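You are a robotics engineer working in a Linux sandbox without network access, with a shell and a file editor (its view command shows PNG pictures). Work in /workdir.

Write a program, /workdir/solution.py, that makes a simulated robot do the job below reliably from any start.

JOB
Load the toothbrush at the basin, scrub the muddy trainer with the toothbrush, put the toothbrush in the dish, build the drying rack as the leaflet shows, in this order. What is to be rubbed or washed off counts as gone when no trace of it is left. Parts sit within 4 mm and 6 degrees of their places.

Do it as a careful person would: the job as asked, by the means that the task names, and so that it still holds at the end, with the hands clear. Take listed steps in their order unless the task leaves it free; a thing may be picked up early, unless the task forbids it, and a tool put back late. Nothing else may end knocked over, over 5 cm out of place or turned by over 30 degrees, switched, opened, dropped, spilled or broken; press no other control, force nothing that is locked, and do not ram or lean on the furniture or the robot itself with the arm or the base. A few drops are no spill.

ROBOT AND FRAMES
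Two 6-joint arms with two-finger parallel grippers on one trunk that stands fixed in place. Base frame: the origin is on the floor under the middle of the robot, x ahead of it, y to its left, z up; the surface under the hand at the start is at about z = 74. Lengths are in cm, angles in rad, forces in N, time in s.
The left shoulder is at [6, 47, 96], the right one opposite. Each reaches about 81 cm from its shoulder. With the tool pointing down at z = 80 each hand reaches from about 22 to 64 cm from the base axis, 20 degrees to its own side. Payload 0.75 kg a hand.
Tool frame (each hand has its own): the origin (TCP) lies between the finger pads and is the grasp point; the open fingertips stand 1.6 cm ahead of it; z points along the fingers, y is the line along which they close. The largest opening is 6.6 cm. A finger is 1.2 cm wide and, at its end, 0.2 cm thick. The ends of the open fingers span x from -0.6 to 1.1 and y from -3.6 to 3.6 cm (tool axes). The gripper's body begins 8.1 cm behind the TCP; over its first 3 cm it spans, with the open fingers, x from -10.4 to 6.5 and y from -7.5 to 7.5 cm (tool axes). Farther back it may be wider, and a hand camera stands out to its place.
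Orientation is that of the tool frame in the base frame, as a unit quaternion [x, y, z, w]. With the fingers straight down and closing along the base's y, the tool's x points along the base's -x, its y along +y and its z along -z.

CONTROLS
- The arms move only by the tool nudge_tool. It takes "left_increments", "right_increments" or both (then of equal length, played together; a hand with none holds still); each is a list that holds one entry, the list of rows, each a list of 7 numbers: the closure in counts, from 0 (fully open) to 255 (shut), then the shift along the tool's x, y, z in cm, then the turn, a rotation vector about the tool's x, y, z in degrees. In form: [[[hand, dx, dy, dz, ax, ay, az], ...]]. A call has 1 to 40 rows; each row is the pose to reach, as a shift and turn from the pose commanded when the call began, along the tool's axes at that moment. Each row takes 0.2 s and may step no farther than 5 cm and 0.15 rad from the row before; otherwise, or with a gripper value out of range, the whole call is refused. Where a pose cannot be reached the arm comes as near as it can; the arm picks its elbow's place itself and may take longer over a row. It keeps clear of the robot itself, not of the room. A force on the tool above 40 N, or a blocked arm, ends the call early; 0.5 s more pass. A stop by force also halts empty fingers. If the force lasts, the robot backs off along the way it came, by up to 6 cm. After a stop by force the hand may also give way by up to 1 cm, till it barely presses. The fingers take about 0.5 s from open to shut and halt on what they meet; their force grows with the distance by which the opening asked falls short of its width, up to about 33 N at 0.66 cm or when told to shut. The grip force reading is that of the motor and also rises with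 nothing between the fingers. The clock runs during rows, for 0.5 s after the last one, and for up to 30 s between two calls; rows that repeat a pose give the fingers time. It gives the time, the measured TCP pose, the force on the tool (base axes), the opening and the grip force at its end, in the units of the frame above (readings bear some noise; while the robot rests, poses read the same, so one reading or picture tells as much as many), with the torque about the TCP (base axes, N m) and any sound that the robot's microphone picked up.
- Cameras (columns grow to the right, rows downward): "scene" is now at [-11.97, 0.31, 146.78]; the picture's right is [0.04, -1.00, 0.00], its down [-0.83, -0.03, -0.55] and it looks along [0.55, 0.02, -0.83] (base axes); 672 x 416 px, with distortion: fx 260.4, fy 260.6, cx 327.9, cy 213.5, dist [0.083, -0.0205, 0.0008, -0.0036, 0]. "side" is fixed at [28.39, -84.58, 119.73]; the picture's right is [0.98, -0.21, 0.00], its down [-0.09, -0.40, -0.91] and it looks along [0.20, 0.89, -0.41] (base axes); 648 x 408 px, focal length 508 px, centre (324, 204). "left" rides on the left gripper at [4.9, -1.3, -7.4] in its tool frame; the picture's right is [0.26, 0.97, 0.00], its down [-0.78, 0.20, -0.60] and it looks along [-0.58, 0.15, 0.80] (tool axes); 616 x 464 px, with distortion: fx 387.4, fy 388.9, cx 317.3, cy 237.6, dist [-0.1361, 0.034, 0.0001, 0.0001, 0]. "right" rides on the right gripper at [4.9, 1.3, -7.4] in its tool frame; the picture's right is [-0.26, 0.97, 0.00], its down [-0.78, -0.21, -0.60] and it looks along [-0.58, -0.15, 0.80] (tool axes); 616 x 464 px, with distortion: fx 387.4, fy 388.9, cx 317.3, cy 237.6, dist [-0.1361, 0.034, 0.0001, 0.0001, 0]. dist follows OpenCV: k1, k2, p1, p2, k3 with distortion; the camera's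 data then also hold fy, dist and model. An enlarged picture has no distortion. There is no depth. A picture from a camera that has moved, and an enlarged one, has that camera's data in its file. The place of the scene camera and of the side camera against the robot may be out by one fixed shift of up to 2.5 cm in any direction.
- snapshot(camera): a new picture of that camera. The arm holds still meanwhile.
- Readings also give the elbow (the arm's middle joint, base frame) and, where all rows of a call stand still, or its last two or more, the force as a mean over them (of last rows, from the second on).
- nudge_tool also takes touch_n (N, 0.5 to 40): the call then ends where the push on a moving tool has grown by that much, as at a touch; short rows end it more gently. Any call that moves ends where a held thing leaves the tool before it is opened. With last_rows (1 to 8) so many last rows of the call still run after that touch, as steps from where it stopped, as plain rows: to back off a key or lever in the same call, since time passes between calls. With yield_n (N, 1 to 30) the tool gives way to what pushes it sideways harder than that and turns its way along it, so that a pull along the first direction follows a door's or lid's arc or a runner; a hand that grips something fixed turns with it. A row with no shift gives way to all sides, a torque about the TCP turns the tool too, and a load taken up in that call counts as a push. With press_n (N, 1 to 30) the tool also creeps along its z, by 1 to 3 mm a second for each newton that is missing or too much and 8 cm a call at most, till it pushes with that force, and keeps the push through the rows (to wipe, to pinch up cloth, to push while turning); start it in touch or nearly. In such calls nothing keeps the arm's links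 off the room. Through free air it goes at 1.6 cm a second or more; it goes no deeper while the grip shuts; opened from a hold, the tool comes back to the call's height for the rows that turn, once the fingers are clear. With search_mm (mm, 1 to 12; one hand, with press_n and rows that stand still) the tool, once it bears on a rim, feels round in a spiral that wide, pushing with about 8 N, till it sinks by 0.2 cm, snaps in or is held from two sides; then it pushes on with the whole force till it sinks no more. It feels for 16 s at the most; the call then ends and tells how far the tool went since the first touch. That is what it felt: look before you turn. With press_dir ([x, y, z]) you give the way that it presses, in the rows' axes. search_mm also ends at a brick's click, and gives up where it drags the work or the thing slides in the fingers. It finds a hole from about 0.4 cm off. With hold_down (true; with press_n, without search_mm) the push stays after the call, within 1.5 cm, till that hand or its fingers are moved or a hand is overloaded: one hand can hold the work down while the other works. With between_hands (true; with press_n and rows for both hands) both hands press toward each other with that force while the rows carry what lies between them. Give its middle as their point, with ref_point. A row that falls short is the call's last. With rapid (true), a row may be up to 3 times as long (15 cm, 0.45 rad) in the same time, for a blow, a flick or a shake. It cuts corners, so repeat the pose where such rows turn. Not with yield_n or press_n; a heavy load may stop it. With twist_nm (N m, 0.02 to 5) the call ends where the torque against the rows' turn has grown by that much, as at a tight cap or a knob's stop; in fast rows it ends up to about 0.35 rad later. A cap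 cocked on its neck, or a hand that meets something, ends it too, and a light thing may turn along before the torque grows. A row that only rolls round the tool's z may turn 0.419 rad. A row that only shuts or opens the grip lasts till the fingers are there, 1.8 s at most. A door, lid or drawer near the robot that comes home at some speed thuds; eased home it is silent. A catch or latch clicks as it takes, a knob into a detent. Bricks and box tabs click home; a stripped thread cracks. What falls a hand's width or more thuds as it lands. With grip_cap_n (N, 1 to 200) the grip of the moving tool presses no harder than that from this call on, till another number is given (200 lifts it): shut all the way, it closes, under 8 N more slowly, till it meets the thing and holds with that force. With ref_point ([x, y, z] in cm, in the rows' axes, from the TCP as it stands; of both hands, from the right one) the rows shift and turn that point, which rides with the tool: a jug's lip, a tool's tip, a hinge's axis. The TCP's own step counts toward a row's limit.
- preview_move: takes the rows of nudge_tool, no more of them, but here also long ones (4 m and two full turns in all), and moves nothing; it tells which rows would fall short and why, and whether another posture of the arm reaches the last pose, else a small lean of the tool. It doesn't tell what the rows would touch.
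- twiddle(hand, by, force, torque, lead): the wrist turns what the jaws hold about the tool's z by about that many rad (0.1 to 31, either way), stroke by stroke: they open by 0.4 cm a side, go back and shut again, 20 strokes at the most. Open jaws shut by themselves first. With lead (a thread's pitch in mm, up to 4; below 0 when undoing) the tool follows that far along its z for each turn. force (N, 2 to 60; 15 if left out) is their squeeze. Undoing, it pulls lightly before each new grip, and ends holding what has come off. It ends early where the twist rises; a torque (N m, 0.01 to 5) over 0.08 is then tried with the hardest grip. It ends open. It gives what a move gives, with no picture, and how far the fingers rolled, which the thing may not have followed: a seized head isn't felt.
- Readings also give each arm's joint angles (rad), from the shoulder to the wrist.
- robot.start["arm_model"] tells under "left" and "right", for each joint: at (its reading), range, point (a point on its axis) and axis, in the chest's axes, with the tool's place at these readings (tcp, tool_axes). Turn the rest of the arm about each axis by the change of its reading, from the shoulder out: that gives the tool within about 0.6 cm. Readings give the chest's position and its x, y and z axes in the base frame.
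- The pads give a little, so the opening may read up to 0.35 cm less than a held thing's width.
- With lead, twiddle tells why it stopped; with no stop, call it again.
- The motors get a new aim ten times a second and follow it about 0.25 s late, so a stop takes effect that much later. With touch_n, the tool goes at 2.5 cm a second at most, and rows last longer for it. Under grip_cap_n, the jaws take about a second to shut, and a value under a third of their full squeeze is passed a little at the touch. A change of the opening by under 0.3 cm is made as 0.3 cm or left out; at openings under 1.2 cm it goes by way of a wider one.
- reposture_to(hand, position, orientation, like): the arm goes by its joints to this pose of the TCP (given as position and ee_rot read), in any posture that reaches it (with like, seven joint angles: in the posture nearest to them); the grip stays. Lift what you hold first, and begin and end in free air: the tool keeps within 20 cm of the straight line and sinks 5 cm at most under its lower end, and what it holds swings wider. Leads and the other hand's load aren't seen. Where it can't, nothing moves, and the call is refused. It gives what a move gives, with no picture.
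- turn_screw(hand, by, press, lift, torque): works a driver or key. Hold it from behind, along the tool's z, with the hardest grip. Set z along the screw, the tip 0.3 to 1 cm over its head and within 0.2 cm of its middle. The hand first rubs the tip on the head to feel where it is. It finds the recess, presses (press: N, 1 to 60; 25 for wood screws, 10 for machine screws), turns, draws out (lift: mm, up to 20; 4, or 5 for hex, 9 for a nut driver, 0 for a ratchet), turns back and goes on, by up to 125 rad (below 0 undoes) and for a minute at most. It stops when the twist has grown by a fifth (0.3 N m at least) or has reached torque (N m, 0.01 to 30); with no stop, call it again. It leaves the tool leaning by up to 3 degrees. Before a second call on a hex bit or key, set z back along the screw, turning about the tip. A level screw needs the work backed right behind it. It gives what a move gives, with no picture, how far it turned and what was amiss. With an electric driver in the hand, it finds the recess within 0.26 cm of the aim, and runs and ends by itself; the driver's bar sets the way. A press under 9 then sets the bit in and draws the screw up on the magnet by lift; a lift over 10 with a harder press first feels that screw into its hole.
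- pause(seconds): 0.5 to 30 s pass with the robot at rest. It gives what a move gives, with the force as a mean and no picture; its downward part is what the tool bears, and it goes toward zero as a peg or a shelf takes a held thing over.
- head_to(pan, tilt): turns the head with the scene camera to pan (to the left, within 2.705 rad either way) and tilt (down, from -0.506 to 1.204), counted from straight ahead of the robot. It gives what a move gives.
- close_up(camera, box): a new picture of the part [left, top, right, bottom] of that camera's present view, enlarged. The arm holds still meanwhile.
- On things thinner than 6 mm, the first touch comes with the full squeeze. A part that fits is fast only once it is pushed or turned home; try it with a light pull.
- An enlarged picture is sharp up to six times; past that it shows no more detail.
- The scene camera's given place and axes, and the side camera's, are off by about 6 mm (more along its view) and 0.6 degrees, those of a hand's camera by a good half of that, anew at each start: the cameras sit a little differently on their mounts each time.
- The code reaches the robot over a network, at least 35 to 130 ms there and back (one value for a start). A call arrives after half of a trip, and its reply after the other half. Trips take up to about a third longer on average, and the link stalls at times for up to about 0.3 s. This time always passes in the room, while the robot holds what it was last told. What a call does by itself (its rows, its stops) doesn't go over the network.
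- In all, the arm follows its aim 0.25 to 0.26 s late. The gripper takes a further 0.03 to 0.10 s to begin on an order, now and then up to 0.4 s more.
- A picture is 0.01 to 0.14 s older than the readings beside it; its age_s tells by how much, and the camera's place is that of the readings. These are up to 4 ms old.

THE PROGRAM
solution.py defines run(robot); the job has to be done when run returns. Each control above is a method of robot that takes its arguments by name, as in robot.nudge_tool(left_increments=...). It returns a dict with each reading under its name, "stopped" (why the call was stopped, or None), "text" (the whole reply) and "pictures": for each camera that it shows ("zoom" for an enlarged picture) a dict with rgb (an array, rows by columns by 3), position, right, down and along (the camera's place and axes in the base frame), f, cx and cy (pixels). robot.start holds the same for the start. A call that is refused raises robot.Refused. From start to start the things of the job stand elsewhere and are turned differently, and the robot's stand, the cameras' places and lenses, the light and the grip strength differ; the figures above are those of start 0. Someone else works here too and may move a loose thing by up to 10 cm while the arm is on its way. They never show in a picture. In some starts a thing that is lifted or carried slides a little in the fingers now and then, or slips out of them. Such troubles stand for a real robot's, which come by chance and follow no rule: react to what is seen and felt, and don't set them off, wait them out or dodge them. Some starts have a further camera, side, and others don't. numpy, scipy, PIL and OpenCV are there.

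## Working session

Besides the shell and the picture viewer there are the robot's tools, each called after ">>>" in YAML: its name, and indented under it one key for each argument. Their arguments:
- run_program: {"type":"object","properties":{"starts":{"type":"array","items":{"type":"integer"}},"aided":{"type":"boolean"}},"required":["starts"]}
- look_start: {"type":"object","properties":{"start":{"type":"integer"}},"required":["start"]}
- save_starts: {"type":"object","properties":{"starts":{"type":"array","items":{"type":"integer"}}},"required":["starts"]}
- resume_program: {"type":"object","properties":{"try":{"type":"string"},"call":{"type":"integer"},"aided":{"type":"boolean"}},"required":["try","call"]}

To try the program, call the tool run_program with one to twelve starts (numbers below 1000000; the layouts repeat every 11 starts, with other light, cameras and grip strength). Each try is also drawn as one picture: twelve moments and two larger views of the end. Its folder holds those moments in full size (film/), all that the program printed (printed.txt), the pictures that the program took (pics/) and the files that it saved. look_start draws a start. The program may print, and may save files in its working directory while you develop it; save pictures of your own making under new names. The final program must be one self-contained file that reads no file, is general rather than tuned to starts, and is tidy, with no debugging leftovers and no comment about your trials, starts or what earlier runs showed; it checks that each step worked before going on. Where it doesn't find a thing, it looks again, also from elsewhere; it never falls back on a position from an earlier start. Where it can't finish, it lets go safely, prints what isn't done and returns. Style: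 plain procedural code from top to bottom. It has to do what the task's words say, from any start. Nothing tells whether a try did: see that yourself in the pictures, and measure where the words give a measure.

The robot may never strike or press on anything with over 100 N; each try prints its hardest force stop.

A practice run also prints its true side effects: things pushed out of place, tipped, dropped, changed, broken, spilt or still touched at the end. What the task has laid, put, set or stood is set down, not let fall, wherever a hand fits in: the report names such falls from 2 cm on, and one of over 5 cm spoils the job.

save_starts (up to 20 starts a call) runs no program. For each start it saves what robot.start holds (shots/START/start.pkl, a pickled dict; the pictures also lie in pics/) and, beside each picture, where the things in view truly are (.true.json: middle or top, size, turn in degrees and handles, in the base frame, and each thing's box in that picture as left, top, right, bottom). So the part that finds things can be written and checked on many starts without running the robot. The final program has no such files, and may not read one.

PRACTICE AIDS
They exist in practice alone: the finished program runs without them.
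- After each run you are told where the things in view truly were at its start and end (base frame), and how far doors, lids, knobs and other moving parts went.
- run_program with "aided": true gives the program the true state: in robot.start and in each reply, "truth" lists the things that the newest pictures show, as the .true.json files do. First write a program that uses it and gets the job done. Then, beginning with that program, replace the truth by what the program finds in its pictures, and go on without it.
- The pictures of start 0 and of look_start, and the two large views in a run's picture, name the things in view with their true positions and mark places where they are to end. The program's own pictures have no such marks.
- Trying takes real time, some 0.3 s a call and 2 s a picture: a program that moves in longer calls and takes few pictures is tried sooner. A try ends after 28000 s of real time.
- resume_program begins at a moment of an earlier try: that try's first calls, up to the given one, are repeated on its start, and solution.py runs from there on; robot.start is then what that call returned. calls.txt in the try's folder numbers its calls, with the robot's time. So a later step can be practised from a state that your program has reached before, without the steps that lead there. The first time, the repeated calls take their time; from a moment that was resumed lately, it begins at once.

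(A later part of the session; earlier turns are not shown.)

View /workdir/all_scene.png

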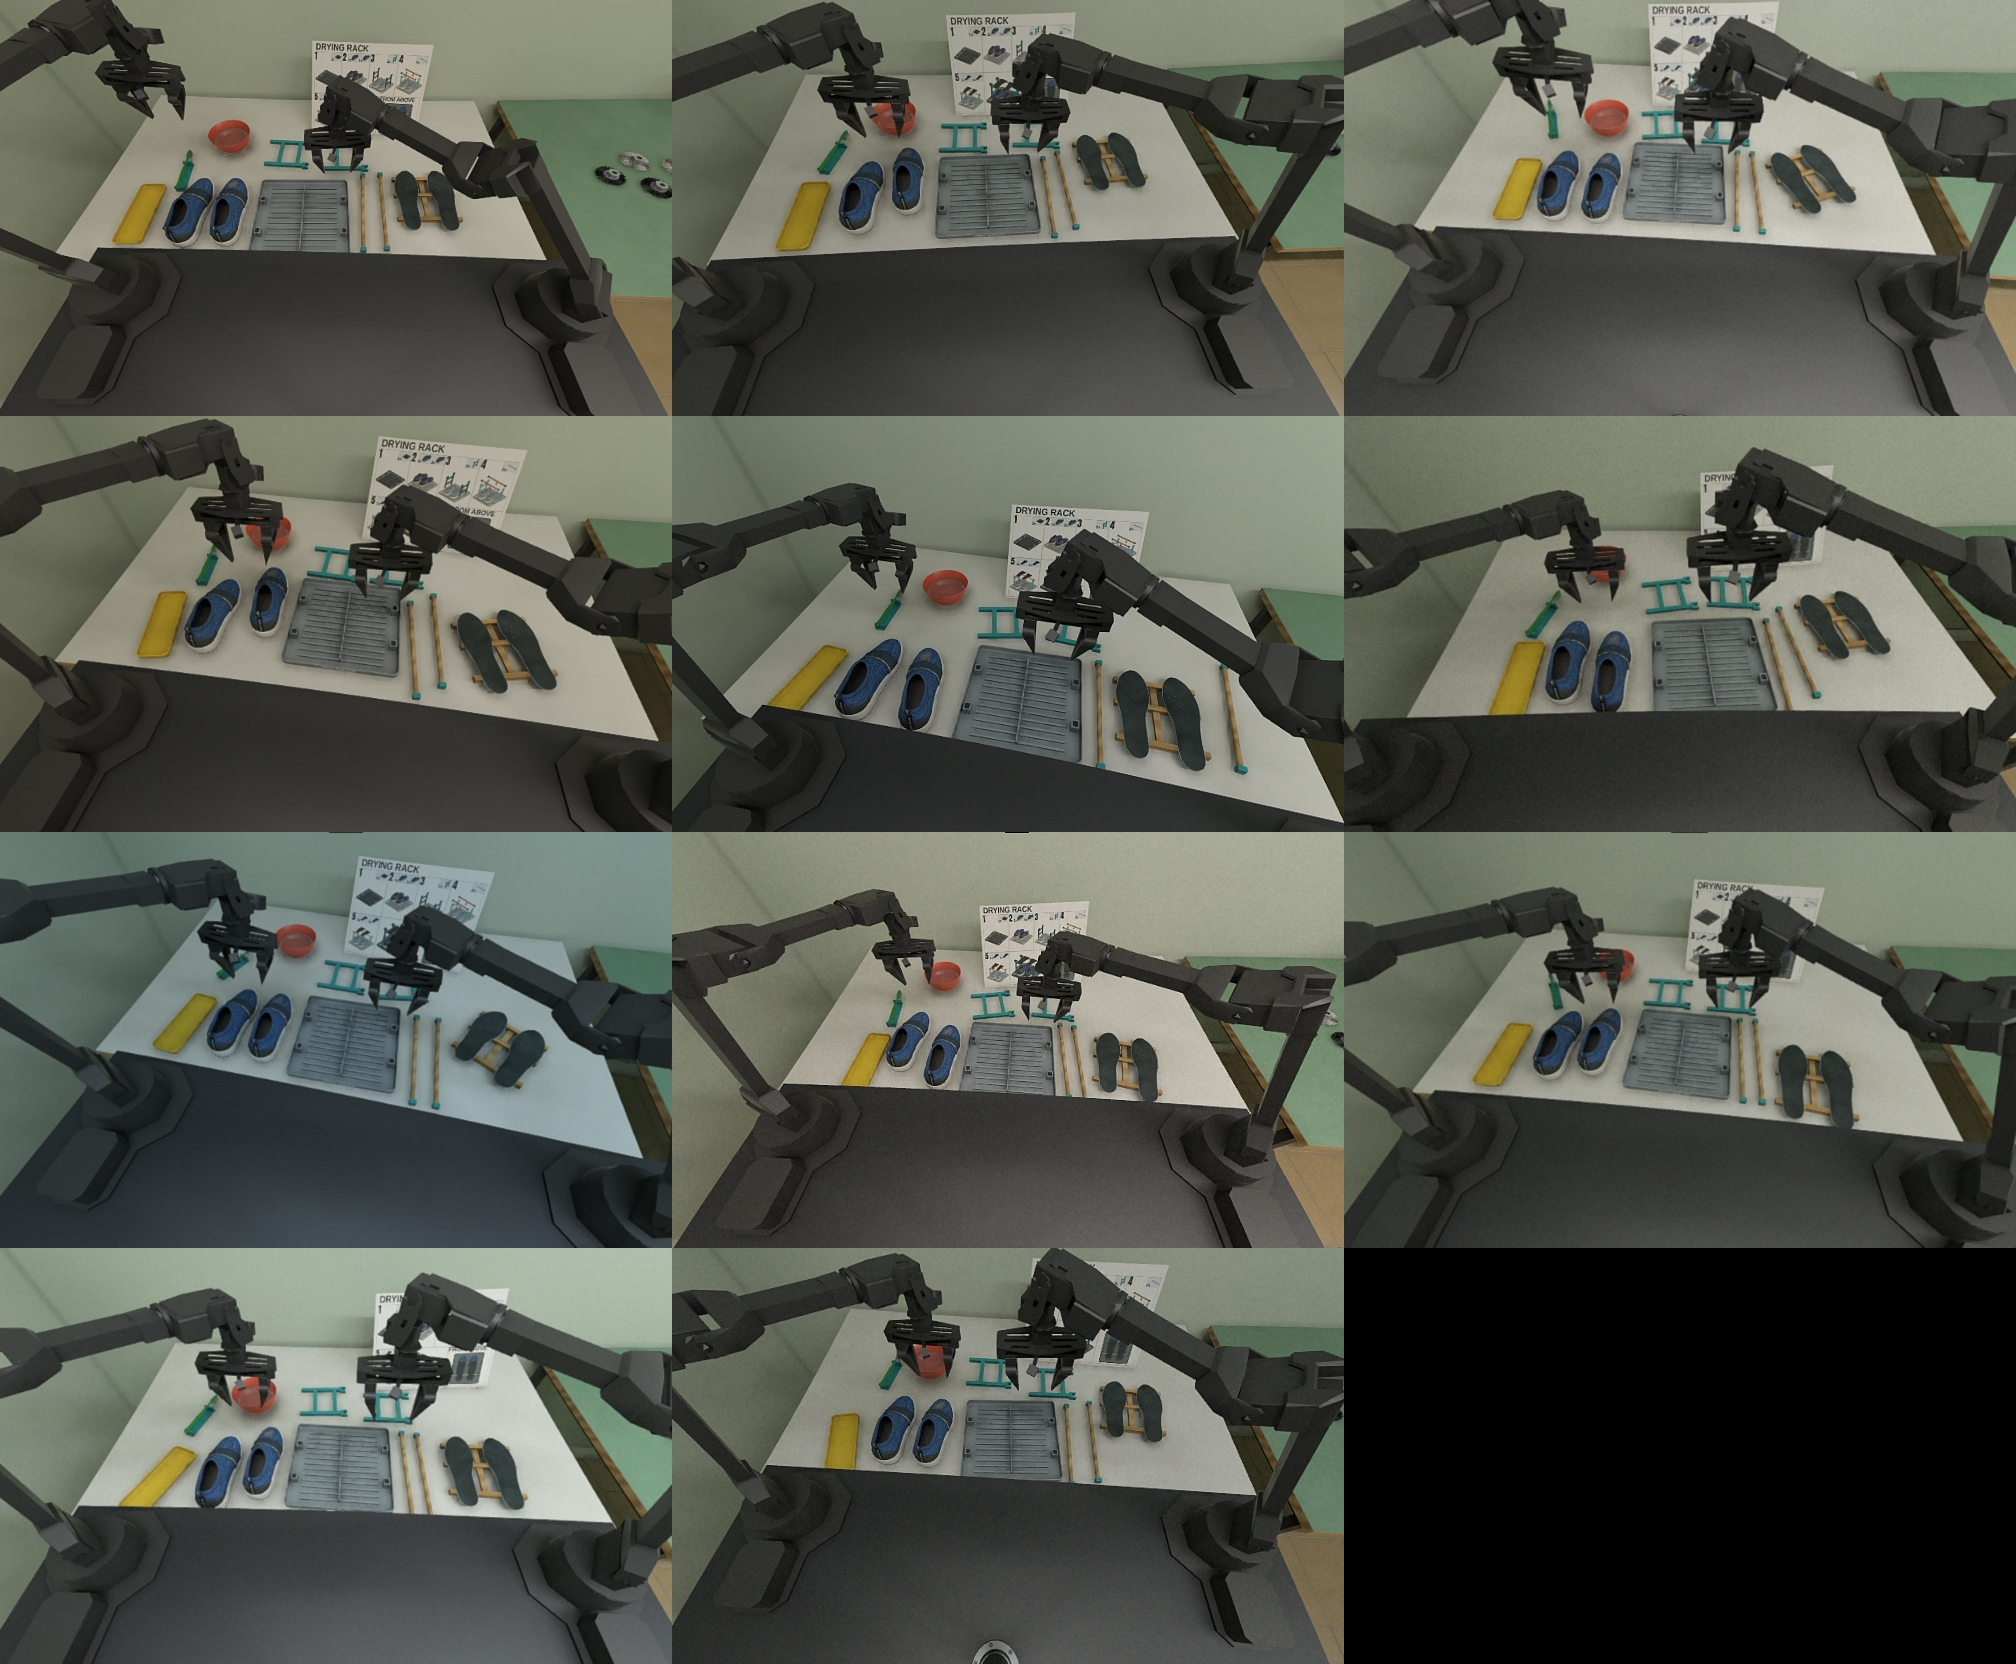

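```bash
cd /workdir; cat > solution.py <<'EOF'
import numpy as np, cv2, pickle
from scipy.spatial.transform import Rotation as Rot
def save(name, pic):
    cv2.imwrite(name + '.png', pic['rgb'][:, :, ::-1])
def run(robot):
    print(robot.start.keys())
    r = robot.reposture_to(hand='right', position=[30, -50, 105], orientation=[0, 1, 0, 0])
    print(r['text'])
    r = robot.reposture_to(hand='left', position=[25, 60, 108], orientation=[0, 1, 0, 0])
    print(r['text'])
    r = robot.snapshot(camera='scene'); print(r['text'], r['pictures'].keys())
    for n, b in dict(leaf=[305, 35, 440, 135], l1=[308, 45, 375, 95], l2=[365, 45, 435, 95], l3=[308, 88, 375, 135], l4=[365, 88, 435, 135],
                     tray=[240, 170, 360, 260], frames=[255, 130, 375, 180], shoes=[155, 170, 260, 255], brush=[160, 110, 260, 200], ins=[350, 160, 470, 260]).items():
        r = robot.close_up(camera='scene', box=b)
        print(n, {k: (v if k != 'rgb' else v.shape) for k, v in r['pictures']['zoom'].items()})
        save(n, r['pictures']['zoom'])
    for n, b in dict(s_leaf=[460, 60, 648, 310], s_tray=[160, 160, 350, 260], s_frames=[330, 160, 470, 260], s_rail=[180, 230, 390, 300], s_ins=[230, 270, 440, 400], s_shoe=[180, 110, 400, 190]).items():
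        r = robot.close_up(camera='side', box=b)
        save(n, r['pictures']['zoom'])
EOF
```

```text
(no output)
```

>>> run_program:
  starts: [0]
  aided: true

```text
start 0: the program ran to its end; ended at 6 s after 19 calls; force stops 0; side effects: none; picture: runs/002_start0/film.png
truly, at the start (base frame, cm): toothbrush middle [51.9, 53.9, 76.0], turned 5.0 degrees; basin middle [67.3, 40.6, 77.0], turned -162.0 degrees; muddy trainer middle [35.5, 33.7, 79.3], turned 3.0 degrees; dish top [34.3, 61.7, 74.4], turned -88.0 degrees; rack tray middle [33.9, 10.9, 75.4], turned -89.0 degrees; side frame middle [63.0, 18.8, 74.6], turned 88.0 degrees; cross rail middle [37.3, -8.7, 74.9], turned -2.0 degrees; side frame middle [61.8, -2.9, 74.6], turned 92.0 degrees; cross rail middle [38.0, -15.4, 74.9], turned 0.0 degrees; washed trainer middle [35.0, 45.5, 79.3], turned 0.0 degrees; left washed insole middle [35.8, -23.7, 75.8], turned 1.0 degrees; right washed insole middle [36.0, -35.5, 75.8], turned 1.0 degrees; insole ball middle [44.9, -23.7, 75.8], turned to -0.0 degrees (shut -50.0, open 65.0); insole toe middle [50.2, -24.0, 75.8], turned to 0.0 degrees (shut -50.0, open 65.0); brush rest middle [50.0, 53.7, 75.1], turned -85.0 degrees; insole rest middle [42.4, -29.5, 74.8], turned -89.0 degrees
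truly, at the end (base frame, cm): toothbrush middle [51.9, 53.9, 76.0], turned 5.0 degrees; basin middle [67.3, 40.6, 77.0], turned -162.0 degrees; muddy trainer middle [35.5, 33.7, 79.3], turned 3.0 degrees; dish top [34.3, 61.7, 74.4], turned -88.0 degrees; rack tray middle [33.9, 10.9, 75.4], turned -89.0 degrees; side frame middle [63.0, 18.8, 74.6], turned 88.0 degrees; cross rail middle [37.3, -8.7, 74.9], turned -2.0 degrees; side frame middle [61.8, -2.9, 74.6], turned 92.0 degrees; cross rail middle [38.0, -15.4, 74.9], turned 0.0 degrees; washed trainer middle [35.0, 45.5, 79.3], turned 0.0 degrees; left washed insole middle [35.8, -23.7, 75.8], turned 1.0 degrees; right washed insole middle [36.0, -35.5, 75.8], turned 1.0 degrees; dish middle [34.3, 61.7, 74.8], turned -88.0 degrees; insole ball middle [45.1, -35.2, 75.8], turned to -0.0 degrees (shut -50.0, open 65.0); insole toe middle [50.4, -34.8, 75.8], turned to 0.0 degrees (shut -50.0, open 65.0); insole rest middle [42.4, -29.5, 74.8], turned -89.0 degrees
truly, parts that move: insole ball turns from -50 (shut) to 65 (open) degrees: -0 at the start, -0 to -0 on the way, -0 at the end; insole toe turns from -50 (shut) to 65 (open) degrees: 0 at the start, 0 to 0 on the way, 0 at the end
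 -0.0294, -0.5502]), 'along': array([ 0.5499,  0.0194, -0.835 ]), 'f': 1131.4, 'cx': 145.1, 'cy': 751.3, 'age_s': 0.032, 'rgb': (416, 672, 3)}
l1 {'position': array([-11.97,   0.3 , 146.78]), 'right': array([ 0.0352, -0.9994,  0.    ]), 'down': array([-0.8345, -0.0294, -0.5502]), 'along': array([ 0.5499,  0.0194, -0.835 ]), 'f': 2295.1, 'cx': 216.4, 'cy': 1443.7, 'age_s': 0.039, 'rgb': (416, 672, 3)}
l2 {'position': array([-11.97,   0.3 , 146.78]), 'right': array([ 0.0352, -0.9994,  0.    ]), 'down': array([-0.8345, -0.0294, -0.5502]), 'along': array([ 0.5499,  0.0194, -0.835 ]), 'f': 2257.1, 'cx': -276.7, 'cy': 1419.1, 'age_s': 0.036, 'rgb': (416, 672, 3)}
l3 {'position': array([-11.97,   0.3 , 146.78]), 'right': array([ 0.0352, -0.9994,  0.    ]), 'down': array([-0.8345, -0.0294, -0.5502]), 'along': array([ 0.5499,  0.0194, -0.835 ]), 'f': 2375.0, 'cx': 211.8, 'cy': 1125.7, 'age_s': 0.043, 'rgb': (416, 672, 3)}
l4 {'position': array([-11.97,   0.3 , 146.78]), 'right': array([ 0.0352, -0.9994,  0.    ]), 'down': array([-0.8345, -0.0294, -0.5502]), 'along': array([ 0.5499,  0.0194, -0.835 ]), 'f': 2350.4, 'cx': -306.7, 'cy': 1113.3, 'age_s': 0.039, 'rgb': (416, 672, 3)}
tray {'position': array([-11.97,   0.3 , 146.78]), 'right': array([ 0.0352, -0.9994,  0.    ]), 'down': array([-0.8345, -0.0294, -0.5502]), 'along': array([ 0.5499,  0.0194, -0.835 ]), 'f': 1207.4, 'cx': 462.6, 'cy': 201.1, 'age_s': 0.036, 'rgb': (416, 672, 3)}
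frames {'position': array([-11.97,   0.3 , 146.78]), 'right': array([ 0.0352, -0.9994,  0.    ]), 'down': array([-0.8345, -0.0294, -0.5502]), 'along': array([ 0.5499,  0.0194, -0.835 ]), 'f': 1467.7, 'cx': 406.8, 'cy': 534.7, 'age_s': 0.023, 'rgb': (416, 672, 3)}
shoes {'position': array([-11.97,   0.3 , 146.78]), 'right': array([ 0.0352, -0.9994,  0.    ]), 'down': array([-0.8345, -0.0294, -0.5502]), 'along': array([ 0.5499,  0.0194, -0.835 ]), 'f': 1287.0, 'cx': 913.8, 'cy': 212.8, 'age_s': 0.033, 'rgb': (416, 672, 3)}
brush {'position': array([-11.97,   0.3 , 146.78]), 'right': array([ 0.0352, -0.9994,  0.    ]), 'down': array([-0.8345, -0.0294, -0.5502]), 'along': array([ 0.5499,  0.0194, -0.835 ]), 'f': 1224.7, 'cx': 873.3, 'cy': 477.8, 'age_s': 0.03, 'rgb': (416, 672, 3)}
ins {'position': array([-11.97,   0.3 , 146.78]), 'right': array([ 0.0352, -0.9994,  0.    ]), 'down': array([-0.8345, -0.0294, -0.5502]), 'along': array([ 0.5499,  0.0194, -0.835 ]), 'f': 1087.3, 'cx': -2.1, 'cy': 222.5, 'age_s': 0.027, 'rgb': (416, 672, 3)}
```

```bash
cd /workdir; ls -R runs/002_start0 | head -80; head -60 runs/002_start0/printed.txt; cat runs/002_start0/calls.txt
cat > mont.py <<'EOF'
import sys
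from PIL import Image, ImageDraw
out=sys.argv[1]; n=int(sys.argv[2]); fs=sys.argv[3:]
ims=[Image.open(f).convert('RGB') for f in fs]
w=max(i.size[0] for i in ims); h=max(i.size[1] for i in ims)
W=Image.new('RGB',(w*n,h*((len(ims)+n-1)//n)))
d=ImageDraw.Draw(W)
for k,i in enumerate(ims):
    W.paste(i,((k%n)*w,(k//n)*h)); d.text(((k%n)*w+3,(k//n)*h+3),fs[k][-40:],fill=(255,255,0))
W.save(out)
EOF
cd runs/002_start0; python3 ../../mont.py /workdir/m.png 2 l1.png l2.png l3.png l4.png
```

```text
runs/002_start0:
brush.png
calls.txt
film
film.png
frames.png
ins.png
l1.png
l2.png
l3.png
l4.png
leaf.png
pics
printed.txt
s_frames.png
s_ins.png
s_leaf.png
s_rail.png
s_shoe.png
s_tray.png
shoes.png
solution.py
tray.png

runs/002_start0/film:
00_0s.png
01_0s.png
02_0s.png
03_4s.png
04_4s.png
05_4s.png
06_4s.png
07_4s.png
08_4s.png
09_6s.png
10_6s.png
11_6s.png

runs/002_start0/pics:
000_left.json
000_left.png
000_right.json
000_right.png
000_scene.json
000_scene.png
000_side.json
000_side.png
003_scene.json
003_scene.png
004_zoom.json
004_zoom.png
005_zoom.json
005_zoom.png
006_zoom.json
006_zoom.png
007_zoom.json
007_zoom.png
008_zoom.json
008_zoom.png
009_zoom.json
009_zoom.png
010_zoom.json
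010_zoom.png
011_zoom.json
011_zoom.png
012_zoom.json
012_zoom.png
013_zoom.json
013_zoom.png
014_zoom.json
014_zoom.png
015_zoom.json
015_zoom.png
016_zoom.json
016_zoom.png
017_zoom.json
017_zoom.png
018_zoom.json
018_zoom.png
019_zoom.json
dict_keys(['stopped', 'text', 'time', 'left_position', 'left_ee_rot', 'left_force', 'left_ft_torque', 'left_gripper_width', 'left_grip_force', 'left_joint angles', 'left_elbow', 'right_position', 'right_ee_rot', 'right_force', 'right_ft_torque', 'right_gripper_width', 'right_grip_force', 'right_joint angles', 'right_elbow', 'chest position', 'chest axes', 'head pan, tilt', 'truth', 'pictures', 'arm_model'])
time: 2.4
left_position: [41.89, 40.8, 106.4]
left_ee_rot: [0.001, 1.0, 0.002, -0.005]
left_force: [-0.8, 1.4, -0.8]
left_ft_torque: [-0.08, -0.02, 0.02]
left_gripper_width: 6.61
left_grip_force: 0.0
left_joint angles: [0.173, 0.024, 0.0, 1.529, -0.002, 1.6, 0.171]
left_elbow: [12.57, 45.89, 125.9]
right_position: [30.24, -49.95, 104.52]
right_ee_rot: [-0.001, 1.0, 0.002, -0.011]
right_force: [10.9, -0.7, 5.3]
right_ft_torque: [0.02, 0.26, -0.03]
right_gripper_width: 6.61
right_grip_force: 0.2
right_joint angles: [-0.12, -0.361, 0.0, 1.988, 0.002, 1.539, -0.124]
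right_elbow: [1.01, -46.39, 126.21]
chest position: [-0.02, -0.0, 96.0]
chest axes: [[1.0, -0.0001, 0.0], [0.0001, 1.0, 0.0], [0.0, 0.0, 1.0]]
head pan, tilt: [0.035, 0.988]
time: 4.2
left_position: [25.35, 60.11, 107.62]
left_ee_rot: [0.0, 1.0, -0.003, -0.008]
left_force: [6.7, 4.0, 3.0]
left_ft_torque: [0.18, -0.19, 0.03]
left_gripper_width: 6.61
left_grip_force: 0.0
left_joint angles: [-0.592, -0.401, 0.0, 1.918, -0.003, 1.642, -0.593]
left_elbow: [0.81, 43.5, 125.9]
right_position: [30.19, -49.97, 104.49]
right_ee_rot: [0.0, 1.0, 0.002, -0.011]
right_force: [9.0, 0.2, 4.6]
right_ft_torque: [0.01, 0.2, -0.06]
right_gripper_width: 6.61
right_grip_force: 0.0
right_joint angles: [-0.122, -0.363, 0.0, 1.991, 0.002, 1.538, -0.124]
right_elbow: [0.9, -46.39, 126.19]
chest position: [-0.02, -0.0, 96.0]
chest axes: [[1.0, 0.0001, 0.0], [-0.0001, 1.0, 0.0], [0.0, 0.0, 1.0]]
head pan, tilt: [0.035, 0.988]
taken dict_keys(['scene'])
leaf {'position': array([-11.97,   0.3 , 146.78]), 'right': array([ 0.0352, -0.9994,  0.    ]), 'down': array([-0.8345, -0.0294, -0.5502]), 'along': array([ 0.5499,  0.0194, -0.835 ]), 'f': 1131.4, 'cx': 145.1, 'cy': 751.3, 'age_s': 0.032, 'rgb': (416, 672, 3)}
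l1 {'position': array([-11.97,   0.3 , 146.78]), 'right': array([ 0.0352, -0.9994,  0.    ]), 'down': array([-0.8345, -0.0294, -0.5502]), 'along': array([ 0.5499,  0.0194, -0.835 ]), 'f': 2295.1, 'cx': 216.4, 'cy': 1443.7, 'age_s': 0.039, 'rgb': (416, 672, 3)}
l2 {'position': array([-11.97,   0.3 , 146.78]), 'right': array([ 0.0352, -0.9994,  0.    ]), 'down': array([-0.8345, -0.0294, -0.5502]), 'along': array([ 0.5499,  0.0194, -0.835 ]), 'f': 2257.1, 'cx': -276.7, 'cy': 1419.1, 'age_s': 0.036, 'rgb': (416, 672, 3)}
l3 {'position': array([-11.97,   0.3 , 146.78]), 'right': array([ 0.0352, -0.9994,  0.    ]), 'down': array([-0.8345, -0.0294, -0.5502]), 'along': array([ 0.5499,  0.0194, -0.835 ]), 'f': 2375.0, 'cx': 211.8, 'cy': 1125.7, 'age_s': 0.043, 'rgb': (416, 672, 3)}
l4 {'position': array([-11.97,   0.3 , 146.78]), 'right': array([ 0.0352, -0.9994,  0.    ]), 'down': array([-0.8345, -0.0294, -0.5502]), 'along': array([ 0.5499,  0.0194, -0.835 ]), 'f': 2350.4, 'cx': -306.7, 'cy': 1113.3, 'age_s': 0.039, 'rgb': (416, 672, 3)}
tray {'position': array([-11.97,   0.3 , 146.78]), 'right': array([ 0.0352, -0.9994,  0.    ]), 'down': array([-0.8345, -0.0294, -0.5502]), 'along': array([ 0.5499,  0.0194, -0.835 ]), 'f': 1207.4, 'cx': 462.6, 'cy': 201.1, 'age_s': 0.036, 'rgb': (416, 672, 3)}
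frames {'position': array([-11.97,   0.3 , 146.78]), 'right': array([ 0.0352, -0.9994,  0.    ]), 'down': array([-0.8345, -0.0294, -0.5502]), 'along': array([ 0.5499,  0.0194, -0.835 ]), 'f': 1467.7, 'cx': 406.8, 'cy': 534.7, 'age_s': 0.023, 'rgb': (416, 672, 3)}
shoes {'position': array([-11.97,   0.3 , 146.78]), 'right': array([ 0.0352, -0.9994,  0.    ]), 'down': array([-0.8345, -0.0294, -0.5502]), 'along': array([ 0.5499,  0.0194, -0.835 ]), 'f': 1287.0, 'cx': 913.8, 'cy': 212.8, 'age_s': 0.033, 'rgb': (416, 672, 3)}
brush {'position': array([-11.97,   0.3 , 146.78]), 'right': array([ 0.0352, -0.9994,  0.    ]), 'down': array([-0.8345, -0.0294, -0.5502]), 'along': array([ 0.5499,  0.0194, -0.835 ]), 'f': 1224.7, 'cx': 873.3, 'cy': 477.8, 'age_s': 0.03, 'rgb': (416, 672, 3)}
ins {'position': array([-11.97,   0.3 , 146.78]), 'right': array([ 0.0352, -0.9994,  0.    ]), 'down': array([-0.8345, -0.0294, -0.5502]), 'along': array([ 0.5499,  0.0194, -0.835 ]), 'f': 1087.3, 'cx': -2.1, 'cy': 222.5, 'age_s': 0.027, 'rgb': (416, 672, 3)}
1 2.4 s reposture_to
2 4.2 s reposture_to
3 4.3 s snapshot
4 4.4 s close_up
5 4.6 s close_up
6 4.7 s close_up
7 4.8 s close_up
8 5.0 s close_up
9 5.1 s close_up
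10 5.2 s close_up
11 5.3 s close_up
12 5.5 s close_up
13 5.6 s close_up
14 5.7 s close_up
15 5.8 s close_up
16 6.0 s close_up
17 6.1 s close_up
18 6.2 s close_up
19 6.3 s close_up
```

View /workdir/m.png

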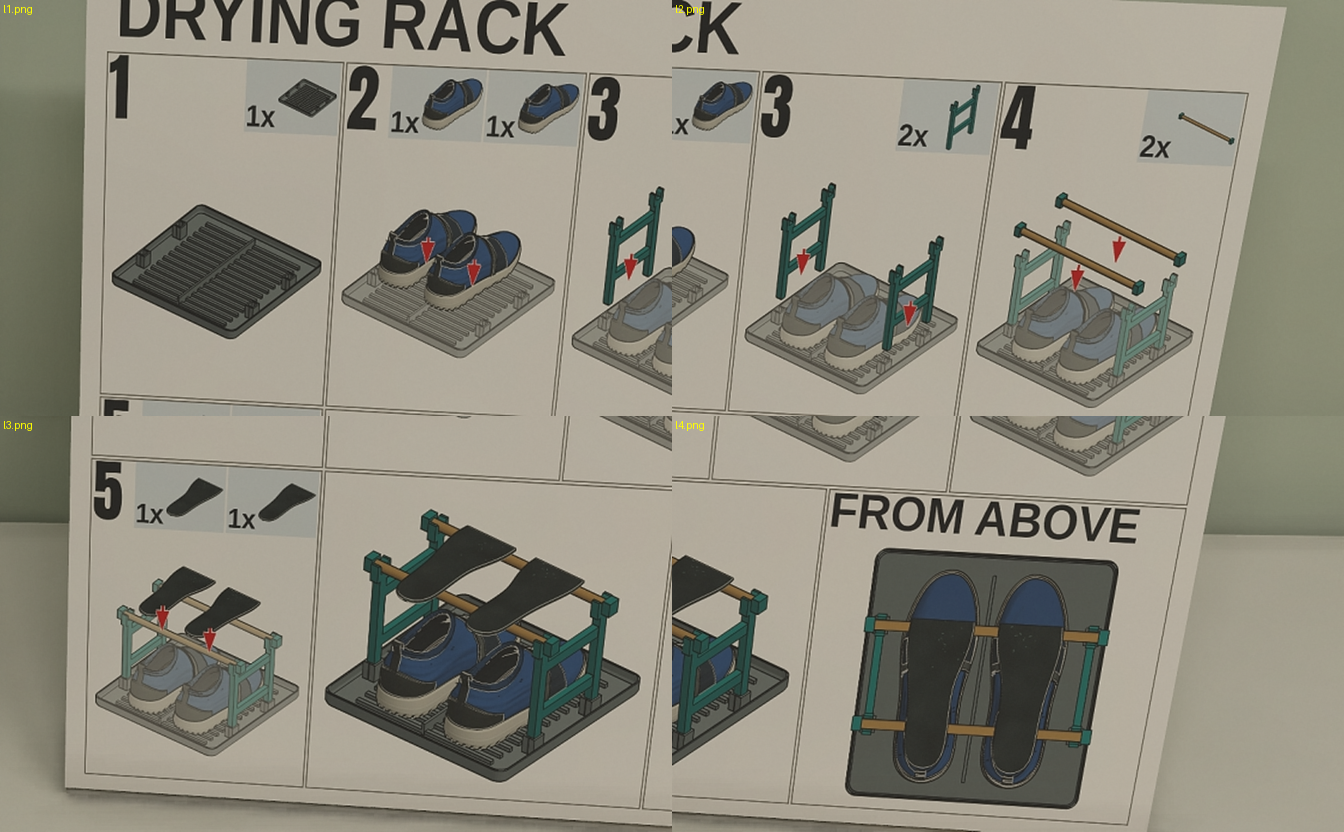

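```bash
cd /workdir/runs/002_start0; python3 ../../mont.py /workdir/m.png 2 tray.png frames.png shoes.png brush.png ins.png s_leaf.png;  python3 ../../mont.py /workdir/m2.png 2 s_tray.png s_frames.png s_rail.png s_ins.png s_shoe.png
```

```text
(no output)
```

View /workdir/m.png

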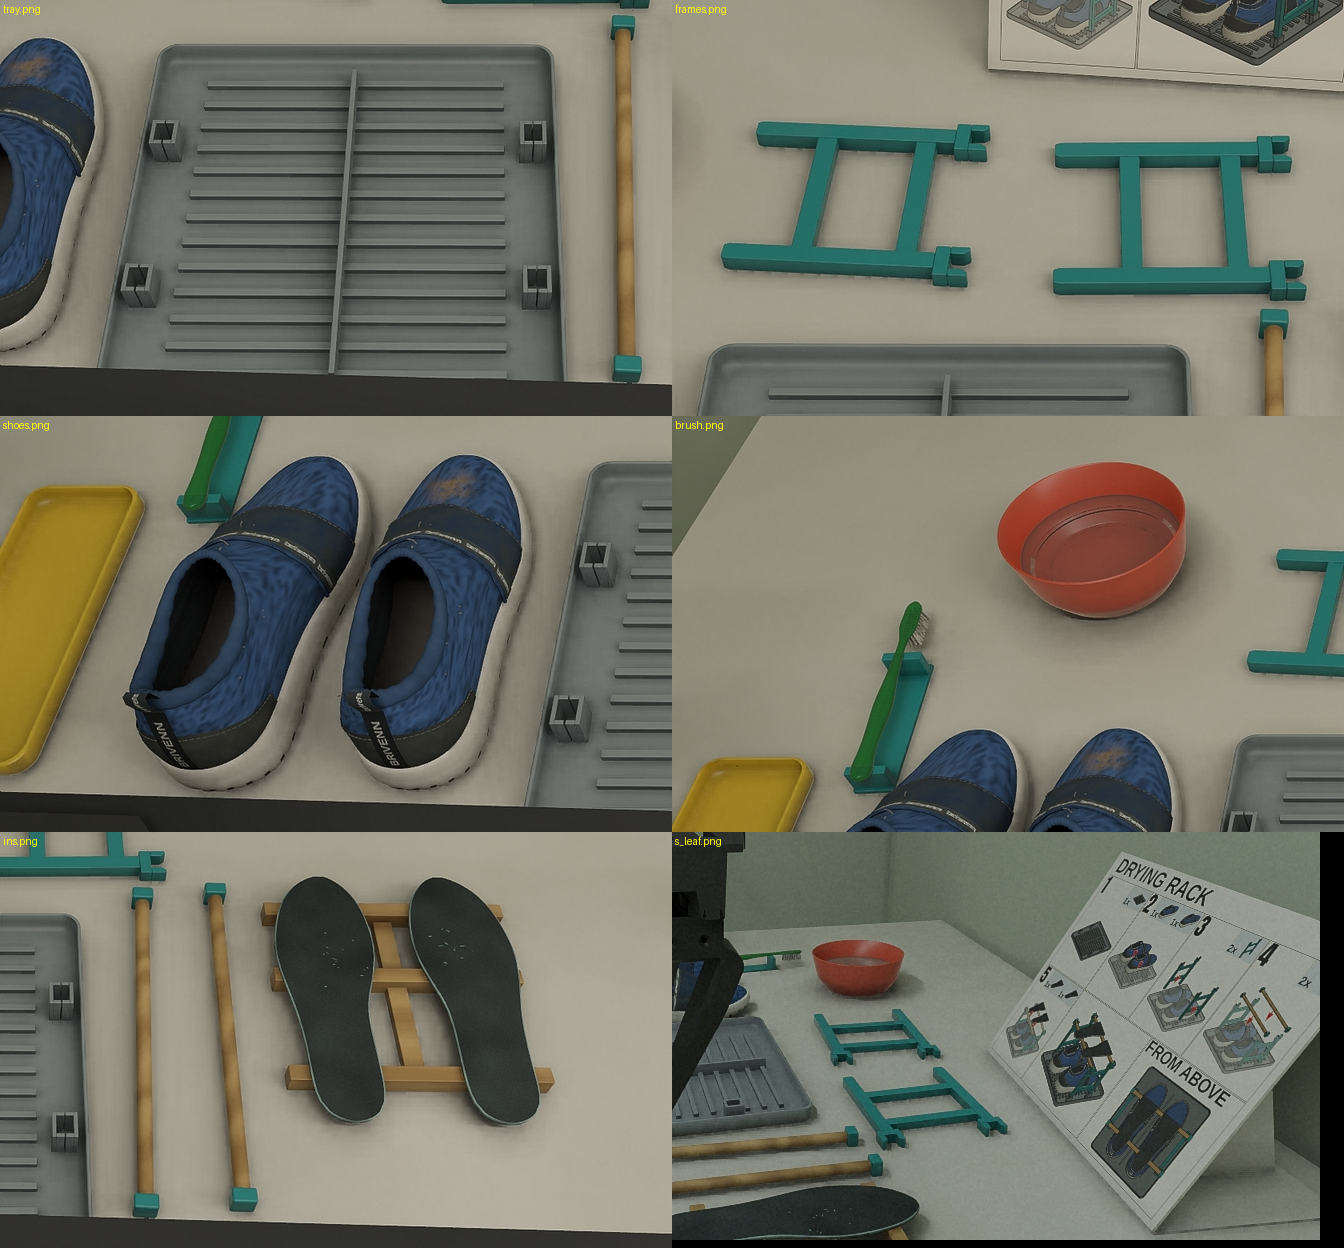

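View /workdir/m2.png

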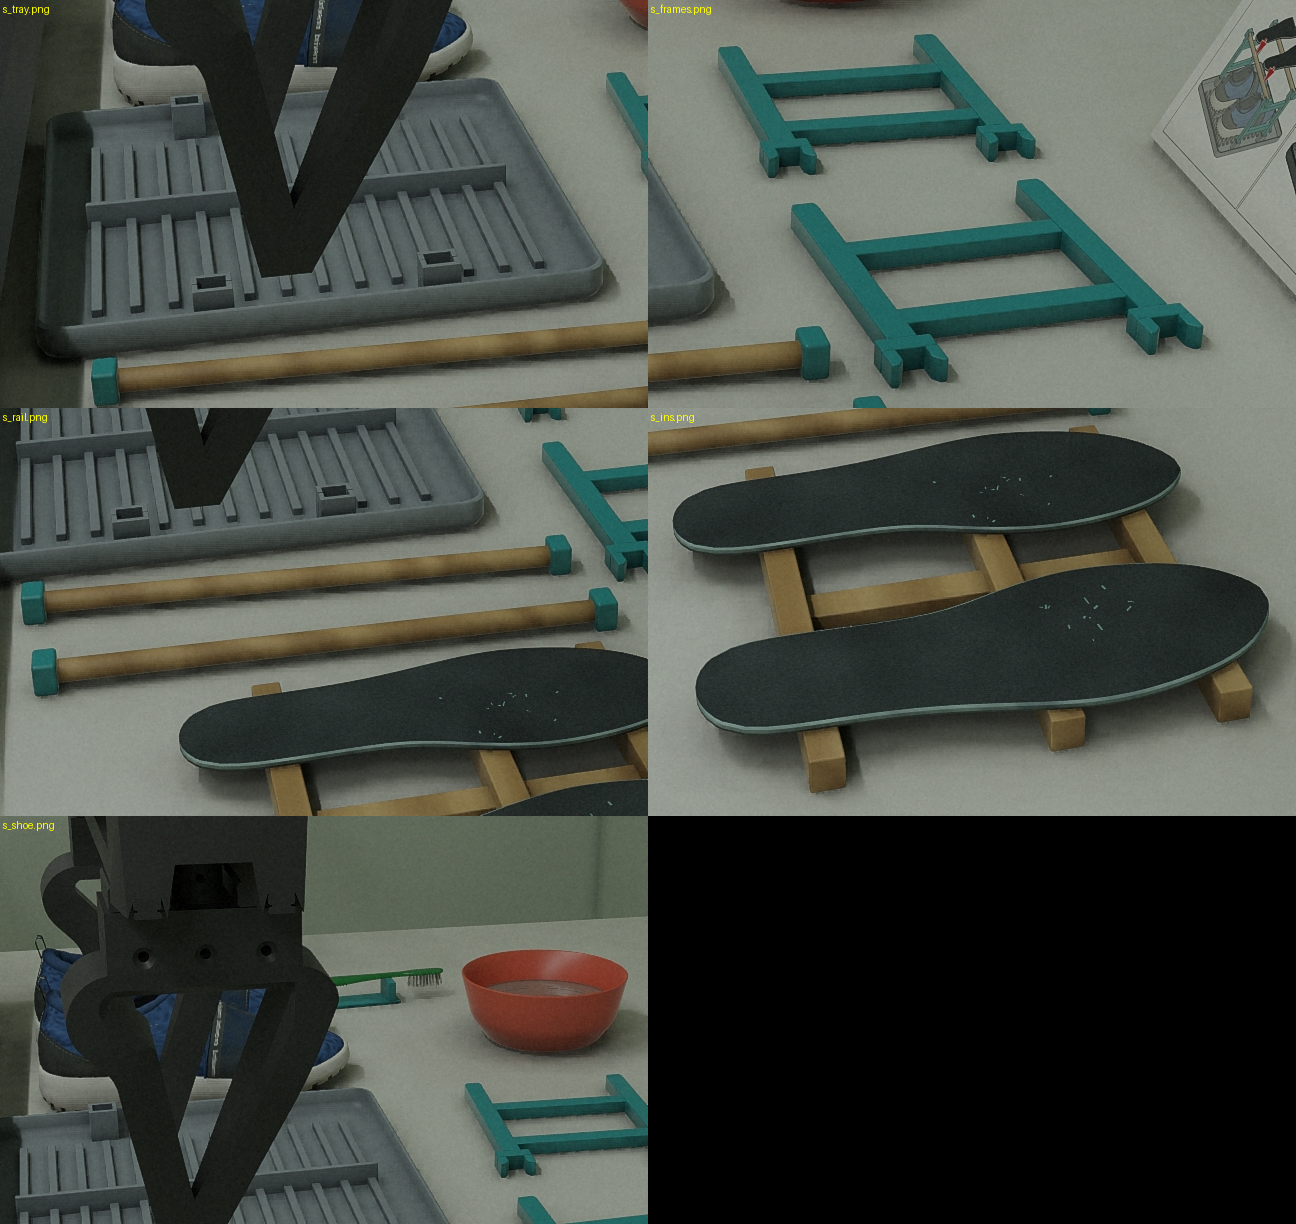

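View /workdir/runs/002_start0/film.png

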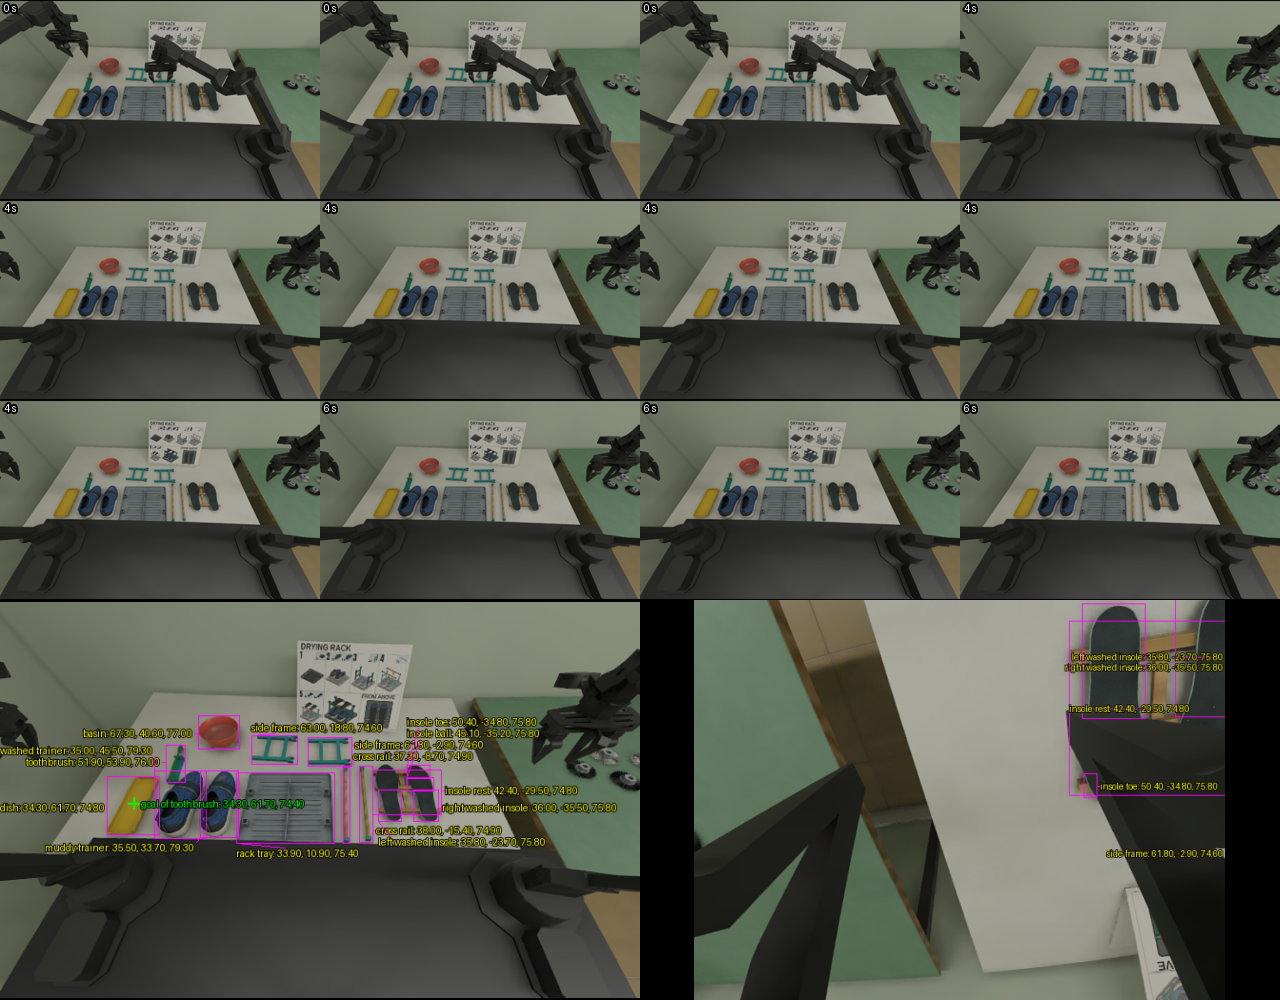

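```bash
cd /workdir; cat > solution.py <<'EOF'
import numpy as np, cv2, pickle, time
from scipy.spatial.transform import Rotation as Rot
LOG = []
def rec(r, tag=''):
    d = {k: v for k, v in r.items() if k != 'pictures'}
    d['pics'] = {c: {a: b for a, b in p.items() if a != 'rgb'} for c, p in r.get('pictures', {}).items()}
    d['tag'] = tag
    LOG.append(d)
    return r
def pose(r, h):
    return np.array(r[h + '_position']), Rot.from_quat(r[h + '_ee_rot'])
def ori(yaw, pitch, roll=0):
    return Rot.from_euler('z', yaw, degrees=True) * Rot.from_euler('y', -pitch, degrees=True) * Rot.from_quat([0, 1, 0, 0]) * Rot.from_euler('z', roll, degrees=True)
def run(robot):
    r = rec(robot.start)
    r = rec(robot.reposture_to(hand='left', position=[25, 60, 108], orientation=[0, 1, 0, 0]))
    t = time.time()
    r = rec(robot.nudge_tool(right_increments=[[[0, 0, 0, -3, 0, 0, 0]]]))
    print(r['text'], r['pictures'].keys(), time.time() - t)
    print(robot.preview_move(right_increments=[[[0, -60, 0, 0, 0, 0, 0]]]))
    # leaflet
    r = rec(robot.reposture_to(hand='right', position=[66, -18, 103], orientation=list(ori(0, 20).as_quat())))
    print(r['text'])
    rec(robot.snapshot(camera='right'))
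    for p, o in [([36, 0, 92], ori(0, -20)), ([34, 0, 90], ori(45, 0)), ([33, -4, 88], ori(90, 10)), ([30, -2, 92], ori(0, -36)), ([56, -6, 88], ori(30, 15)), ([58, -10, 88], ori(80, 20)),
                 ([40, -14, 90], ori(0, -20)), ([38, -29, 95], ori(0, -30)), ([42, -30, 95], ori(90, -20))]:
        try:
            r = rec(robot.reposture_to(hand='right', position=p, orientation=list(o.as_quat())))
        except robot.Refused as e:
            print('refused', p, e); continue
        q, R = pose(r, 'right')
        print(p, q - p, (R * o.inv()).as_rotvec(degrees=True), r['right_force'], r['right_joint angles'])
        rec(robot.snapshot(camera='right'))
    r = rec(robot.reposture_to(hand='right', position=[30, -50, 105], orientation=[0, 1, 0, 0]))
    for p, o in [([34, 39, 100], ori(0, -30)), ([36, 42, 95], ori(-90, 0)), ([42, 36, 92], ori(0, -20)), ([48, 53, 88], ori(0, -20)), ([52, 56, 86], ori(-80, 20)), ([60, 42, 92], ori(0, 5)), ([32, 14, 98], ori(0, -30)), ([32, 18, 95], ori(-60, -10)), ([34, 60, 92], ori(0, -25))]:
        try:
            r = rec(robot.reposture_to(hand='left', position=p, orientation=list(o.as_quat())))
        except robot.Refused as e:
            print('refused', p, e); continue
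        q, R = pose(r, 'left')
        print(p, q - p, (R * o.inv()).as_rotvec(degrees=True), r['left_force'], r['left_joint angles'])
        rec(robot.snapshot(camera='left'))
    pickle.dump(LOG, open('log.pkl', 'wb'))
EOF
```

```text
(no output)
```

>>> run_program:
  starts: [0]
  aided: true

```text
start 0: the program crashed; ended at 3 s after 4 calls; force stops 0; side effects: none; picture: runs/003_start0/film.png
truly, at the start (base frame, cm): toothbrush middle [51.9, 53.9, 76.0], turned 5.0 degrees; basin middle [67.3, 40.6, 77.0], turned -162.0 degrees; muddy trainer middle [35.5, 33.7, 79.3], turned 3.0 degrees; dish top [34.3, 61.7, 74.4], turned -88.0 degrees; rack tray middle [33.9, 10.9, 75.4], turned -89.0 degrees; side frame middle [63.0, 18.8, 74.6], turned 88.0 degrees; cross rail middle [37.3, -8.7, 74.9], turned -2.0 degrees; side frame middle [61.8, -2.9, 74.6], turned 92.0 degrees; cross rail middle [38.0, -15.4, 74.9], turned 0.0 degrees; washed trainer middle [35.0, 45.5, 79.3], turned 0.0 degrees; left washed insole middle [35.8, -23.7, 75.8], turned 1.0 degrees; right washed insole middle [36.0, -35.5, 75.8], turned 1.0 degrees; insole ball middle [44.9, -23.7, 75.8], turned to -0.0 degrees (shut -50.0, open 65.0); insole toe middle [50.2, -24.0, 75.8], turned to 0.0 degrees (shut -50.0, open 65.0); brush rest middle [50.0, 53.7, 75.1], turned -85.0 degrees; insole rest middle [42.4, -29.5, 74.8], turned -89.0 degrees
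truly, at the end (base frame, cm): toothbrush middle [51.9, 53.9, 76.0], turned 5.0 degrees; basin middle [67.3, 40.6, 77.0], turned -162.0 degrees; muddy trainer middle [35.5, 33.7, 79.3], turned 3.0 degrees; dish top [34.3, 61.7, 74.4], turned -88.0 degrees; rack tray middle [33.9, 10.9, 75.4], turned -89.0 degrees; side frame middle [63.0, 18.8, 74.6], turned 88.0 degrees; cross rail middle [37.3, -8.7, 74.9], turned -2.0 degrees; side frame middle [61.8, -2.9, 74.6], turned 92.0 degrees; cross rail middle [38.0, -15.4, 74.9], turned 0.0 degrees; washed trainer middle [35.0, 45.5, 79.3], turned 0.0 degrees; left washed insole middle [35.8, -23.7, 75.8], turned 1.0 degrees; right washed insole middle [36.0, -35.5, 75.8], turned 1.0 degrees; dish middle [34.3, 61.7, 74.8], turned -88.0 degrees; insole ball middle [44.9, -23.7, 75.8], turned to -0.0 degrees (shut -50.0, open 65.0); insole toe middle [50.2, -24.0, 75.8], turned to 0.0 degrees (shut -50.0, open 65.0); insole rest middle [42.4, -29.5, 74.8], turned -89.0 degrees
truly, parts that move: insole ball turns from -50 (shut) to 65 (open) degrees: -0 at the start, -0 to -0 on the way, -0 at the end; insole toe turns from -50 (shut) to 65 (open) degrees: 0 at the start, 0 to 0 on the way, 0 at the end
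7, 74.4], 'size': [7.4, 21.8], 'yaw': -88.0}, {'name': 'rack tray', 'centre': [33.9, 10.9, 75.4], 'size': [30.0, 30.0, 2.8], 'yaw': -89.0, 'tilt': 0, 'foot_top_z': [74.0, 76.8]}, {'name': 'side frame', 'centre': [63.0, 18.8, 74.6], 'size': [1.2, 14.6, 16.5], 'yaw': 88.0, 'tilt': 90, 'foot_top_z': [74.0, 75.2]}, {'name': 'cross rail', 'centre': [37.3, -8.7, 74.9], 'size': [30.4, 1.8, 1.8], 'yaw': -2.0, 'tilt': 0, 'foot_top_z': [74.0, 75.8]}, {'name': 'side frame', 'centre': [61.8, -2.9, 74.6], 'size': [1.2, 14.6, 16.5], 'yaw': 92.0, 'tilt': 90, 'foot_top_z': [74.0, 75.2]}, {'name': 'cross rail', 'centre': [38.0, -15.4, 74.9], 'size': [30.4, 1.8, 1.8], 'yaw': 0.0, 'tilt': 0, 'foot_top_z': [74.0, 75.8]}, {'name': 'washed trainer', 'centre': [35.0, 45.5, 79.3], 'size': [25.8, 9.5, 10.6], 'yaw': 0.0, 'tilt': 0, 'foot_top_z': [74.0, 84.6]}, {'name': 'left washed insole', 'centre': [35.8, -23.7, 75.8], 'size': [12.5, 6.6, 0.4], 'yaw': 1.0, 'tilt': 0, 'foot_top_z': [75.6, 76.0]}, {'name': 'right washed insole', 'centre': [36.0, -35.5, 75.8], 'size': [12.5, 6.6, 0.4], 'yaw': 1.0, 'tilt': 0, 'foot_top_z': [75.6, 76.0]}, {'name': 'dish', 'centre': [34.3, 61.7, 74.8], 'size': [8.0, 22.5, 1.6], 'yaw': -88.0, 'tilt': 0, 'foot_top_z': [74.0, 75.6]}, {'name': 'insole ball', 'centre': [44.9, -23.7, 75.8], 'moves': 'turns', 'axis': [0.02, -1.0, 0.0], 'pivot': [42.1, -23.8, 75.8], 'now': -0.0, 'shut_open': [-50.0, 65.0]}, {'name': 'insole toe', 'centre': [50.2, -24.0, 75.8], 'moves': 'turns', 'axis': [0.02, -1.0, 0.0], 'pivot': [47.6, -23.7, 75.8], 'now': 0.0, 'shut_open': [-50.0, 65.0]}, {'name': 'insole rest', 'centre': [42.4, -29.5, 74.8], 'size': [20.0, 17.9, 1.6], 'yaw': -89.0, 'tilt': 0, 'foot_top_z': [74.0, 75.6]}], 'pictures': {}}
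Traceback (most recent call last):
  File "solution.py", line 22, in run
    r = rec(robot.reposture_to(hand='right', position=[66, -18, 103], orientation=list(ori(0, 20).as_quat())))
            ~~~~~~~~~~~~~~~~~~^^^^^^^^^^^^^^^^^^^^^^^^^^^^^^^^^^^^^^^^^^^^^^^^^^^^^^^^^^^^^^^^^^^^^^^^^^^^^^^
Refused: it found no way there; nothing moved
```

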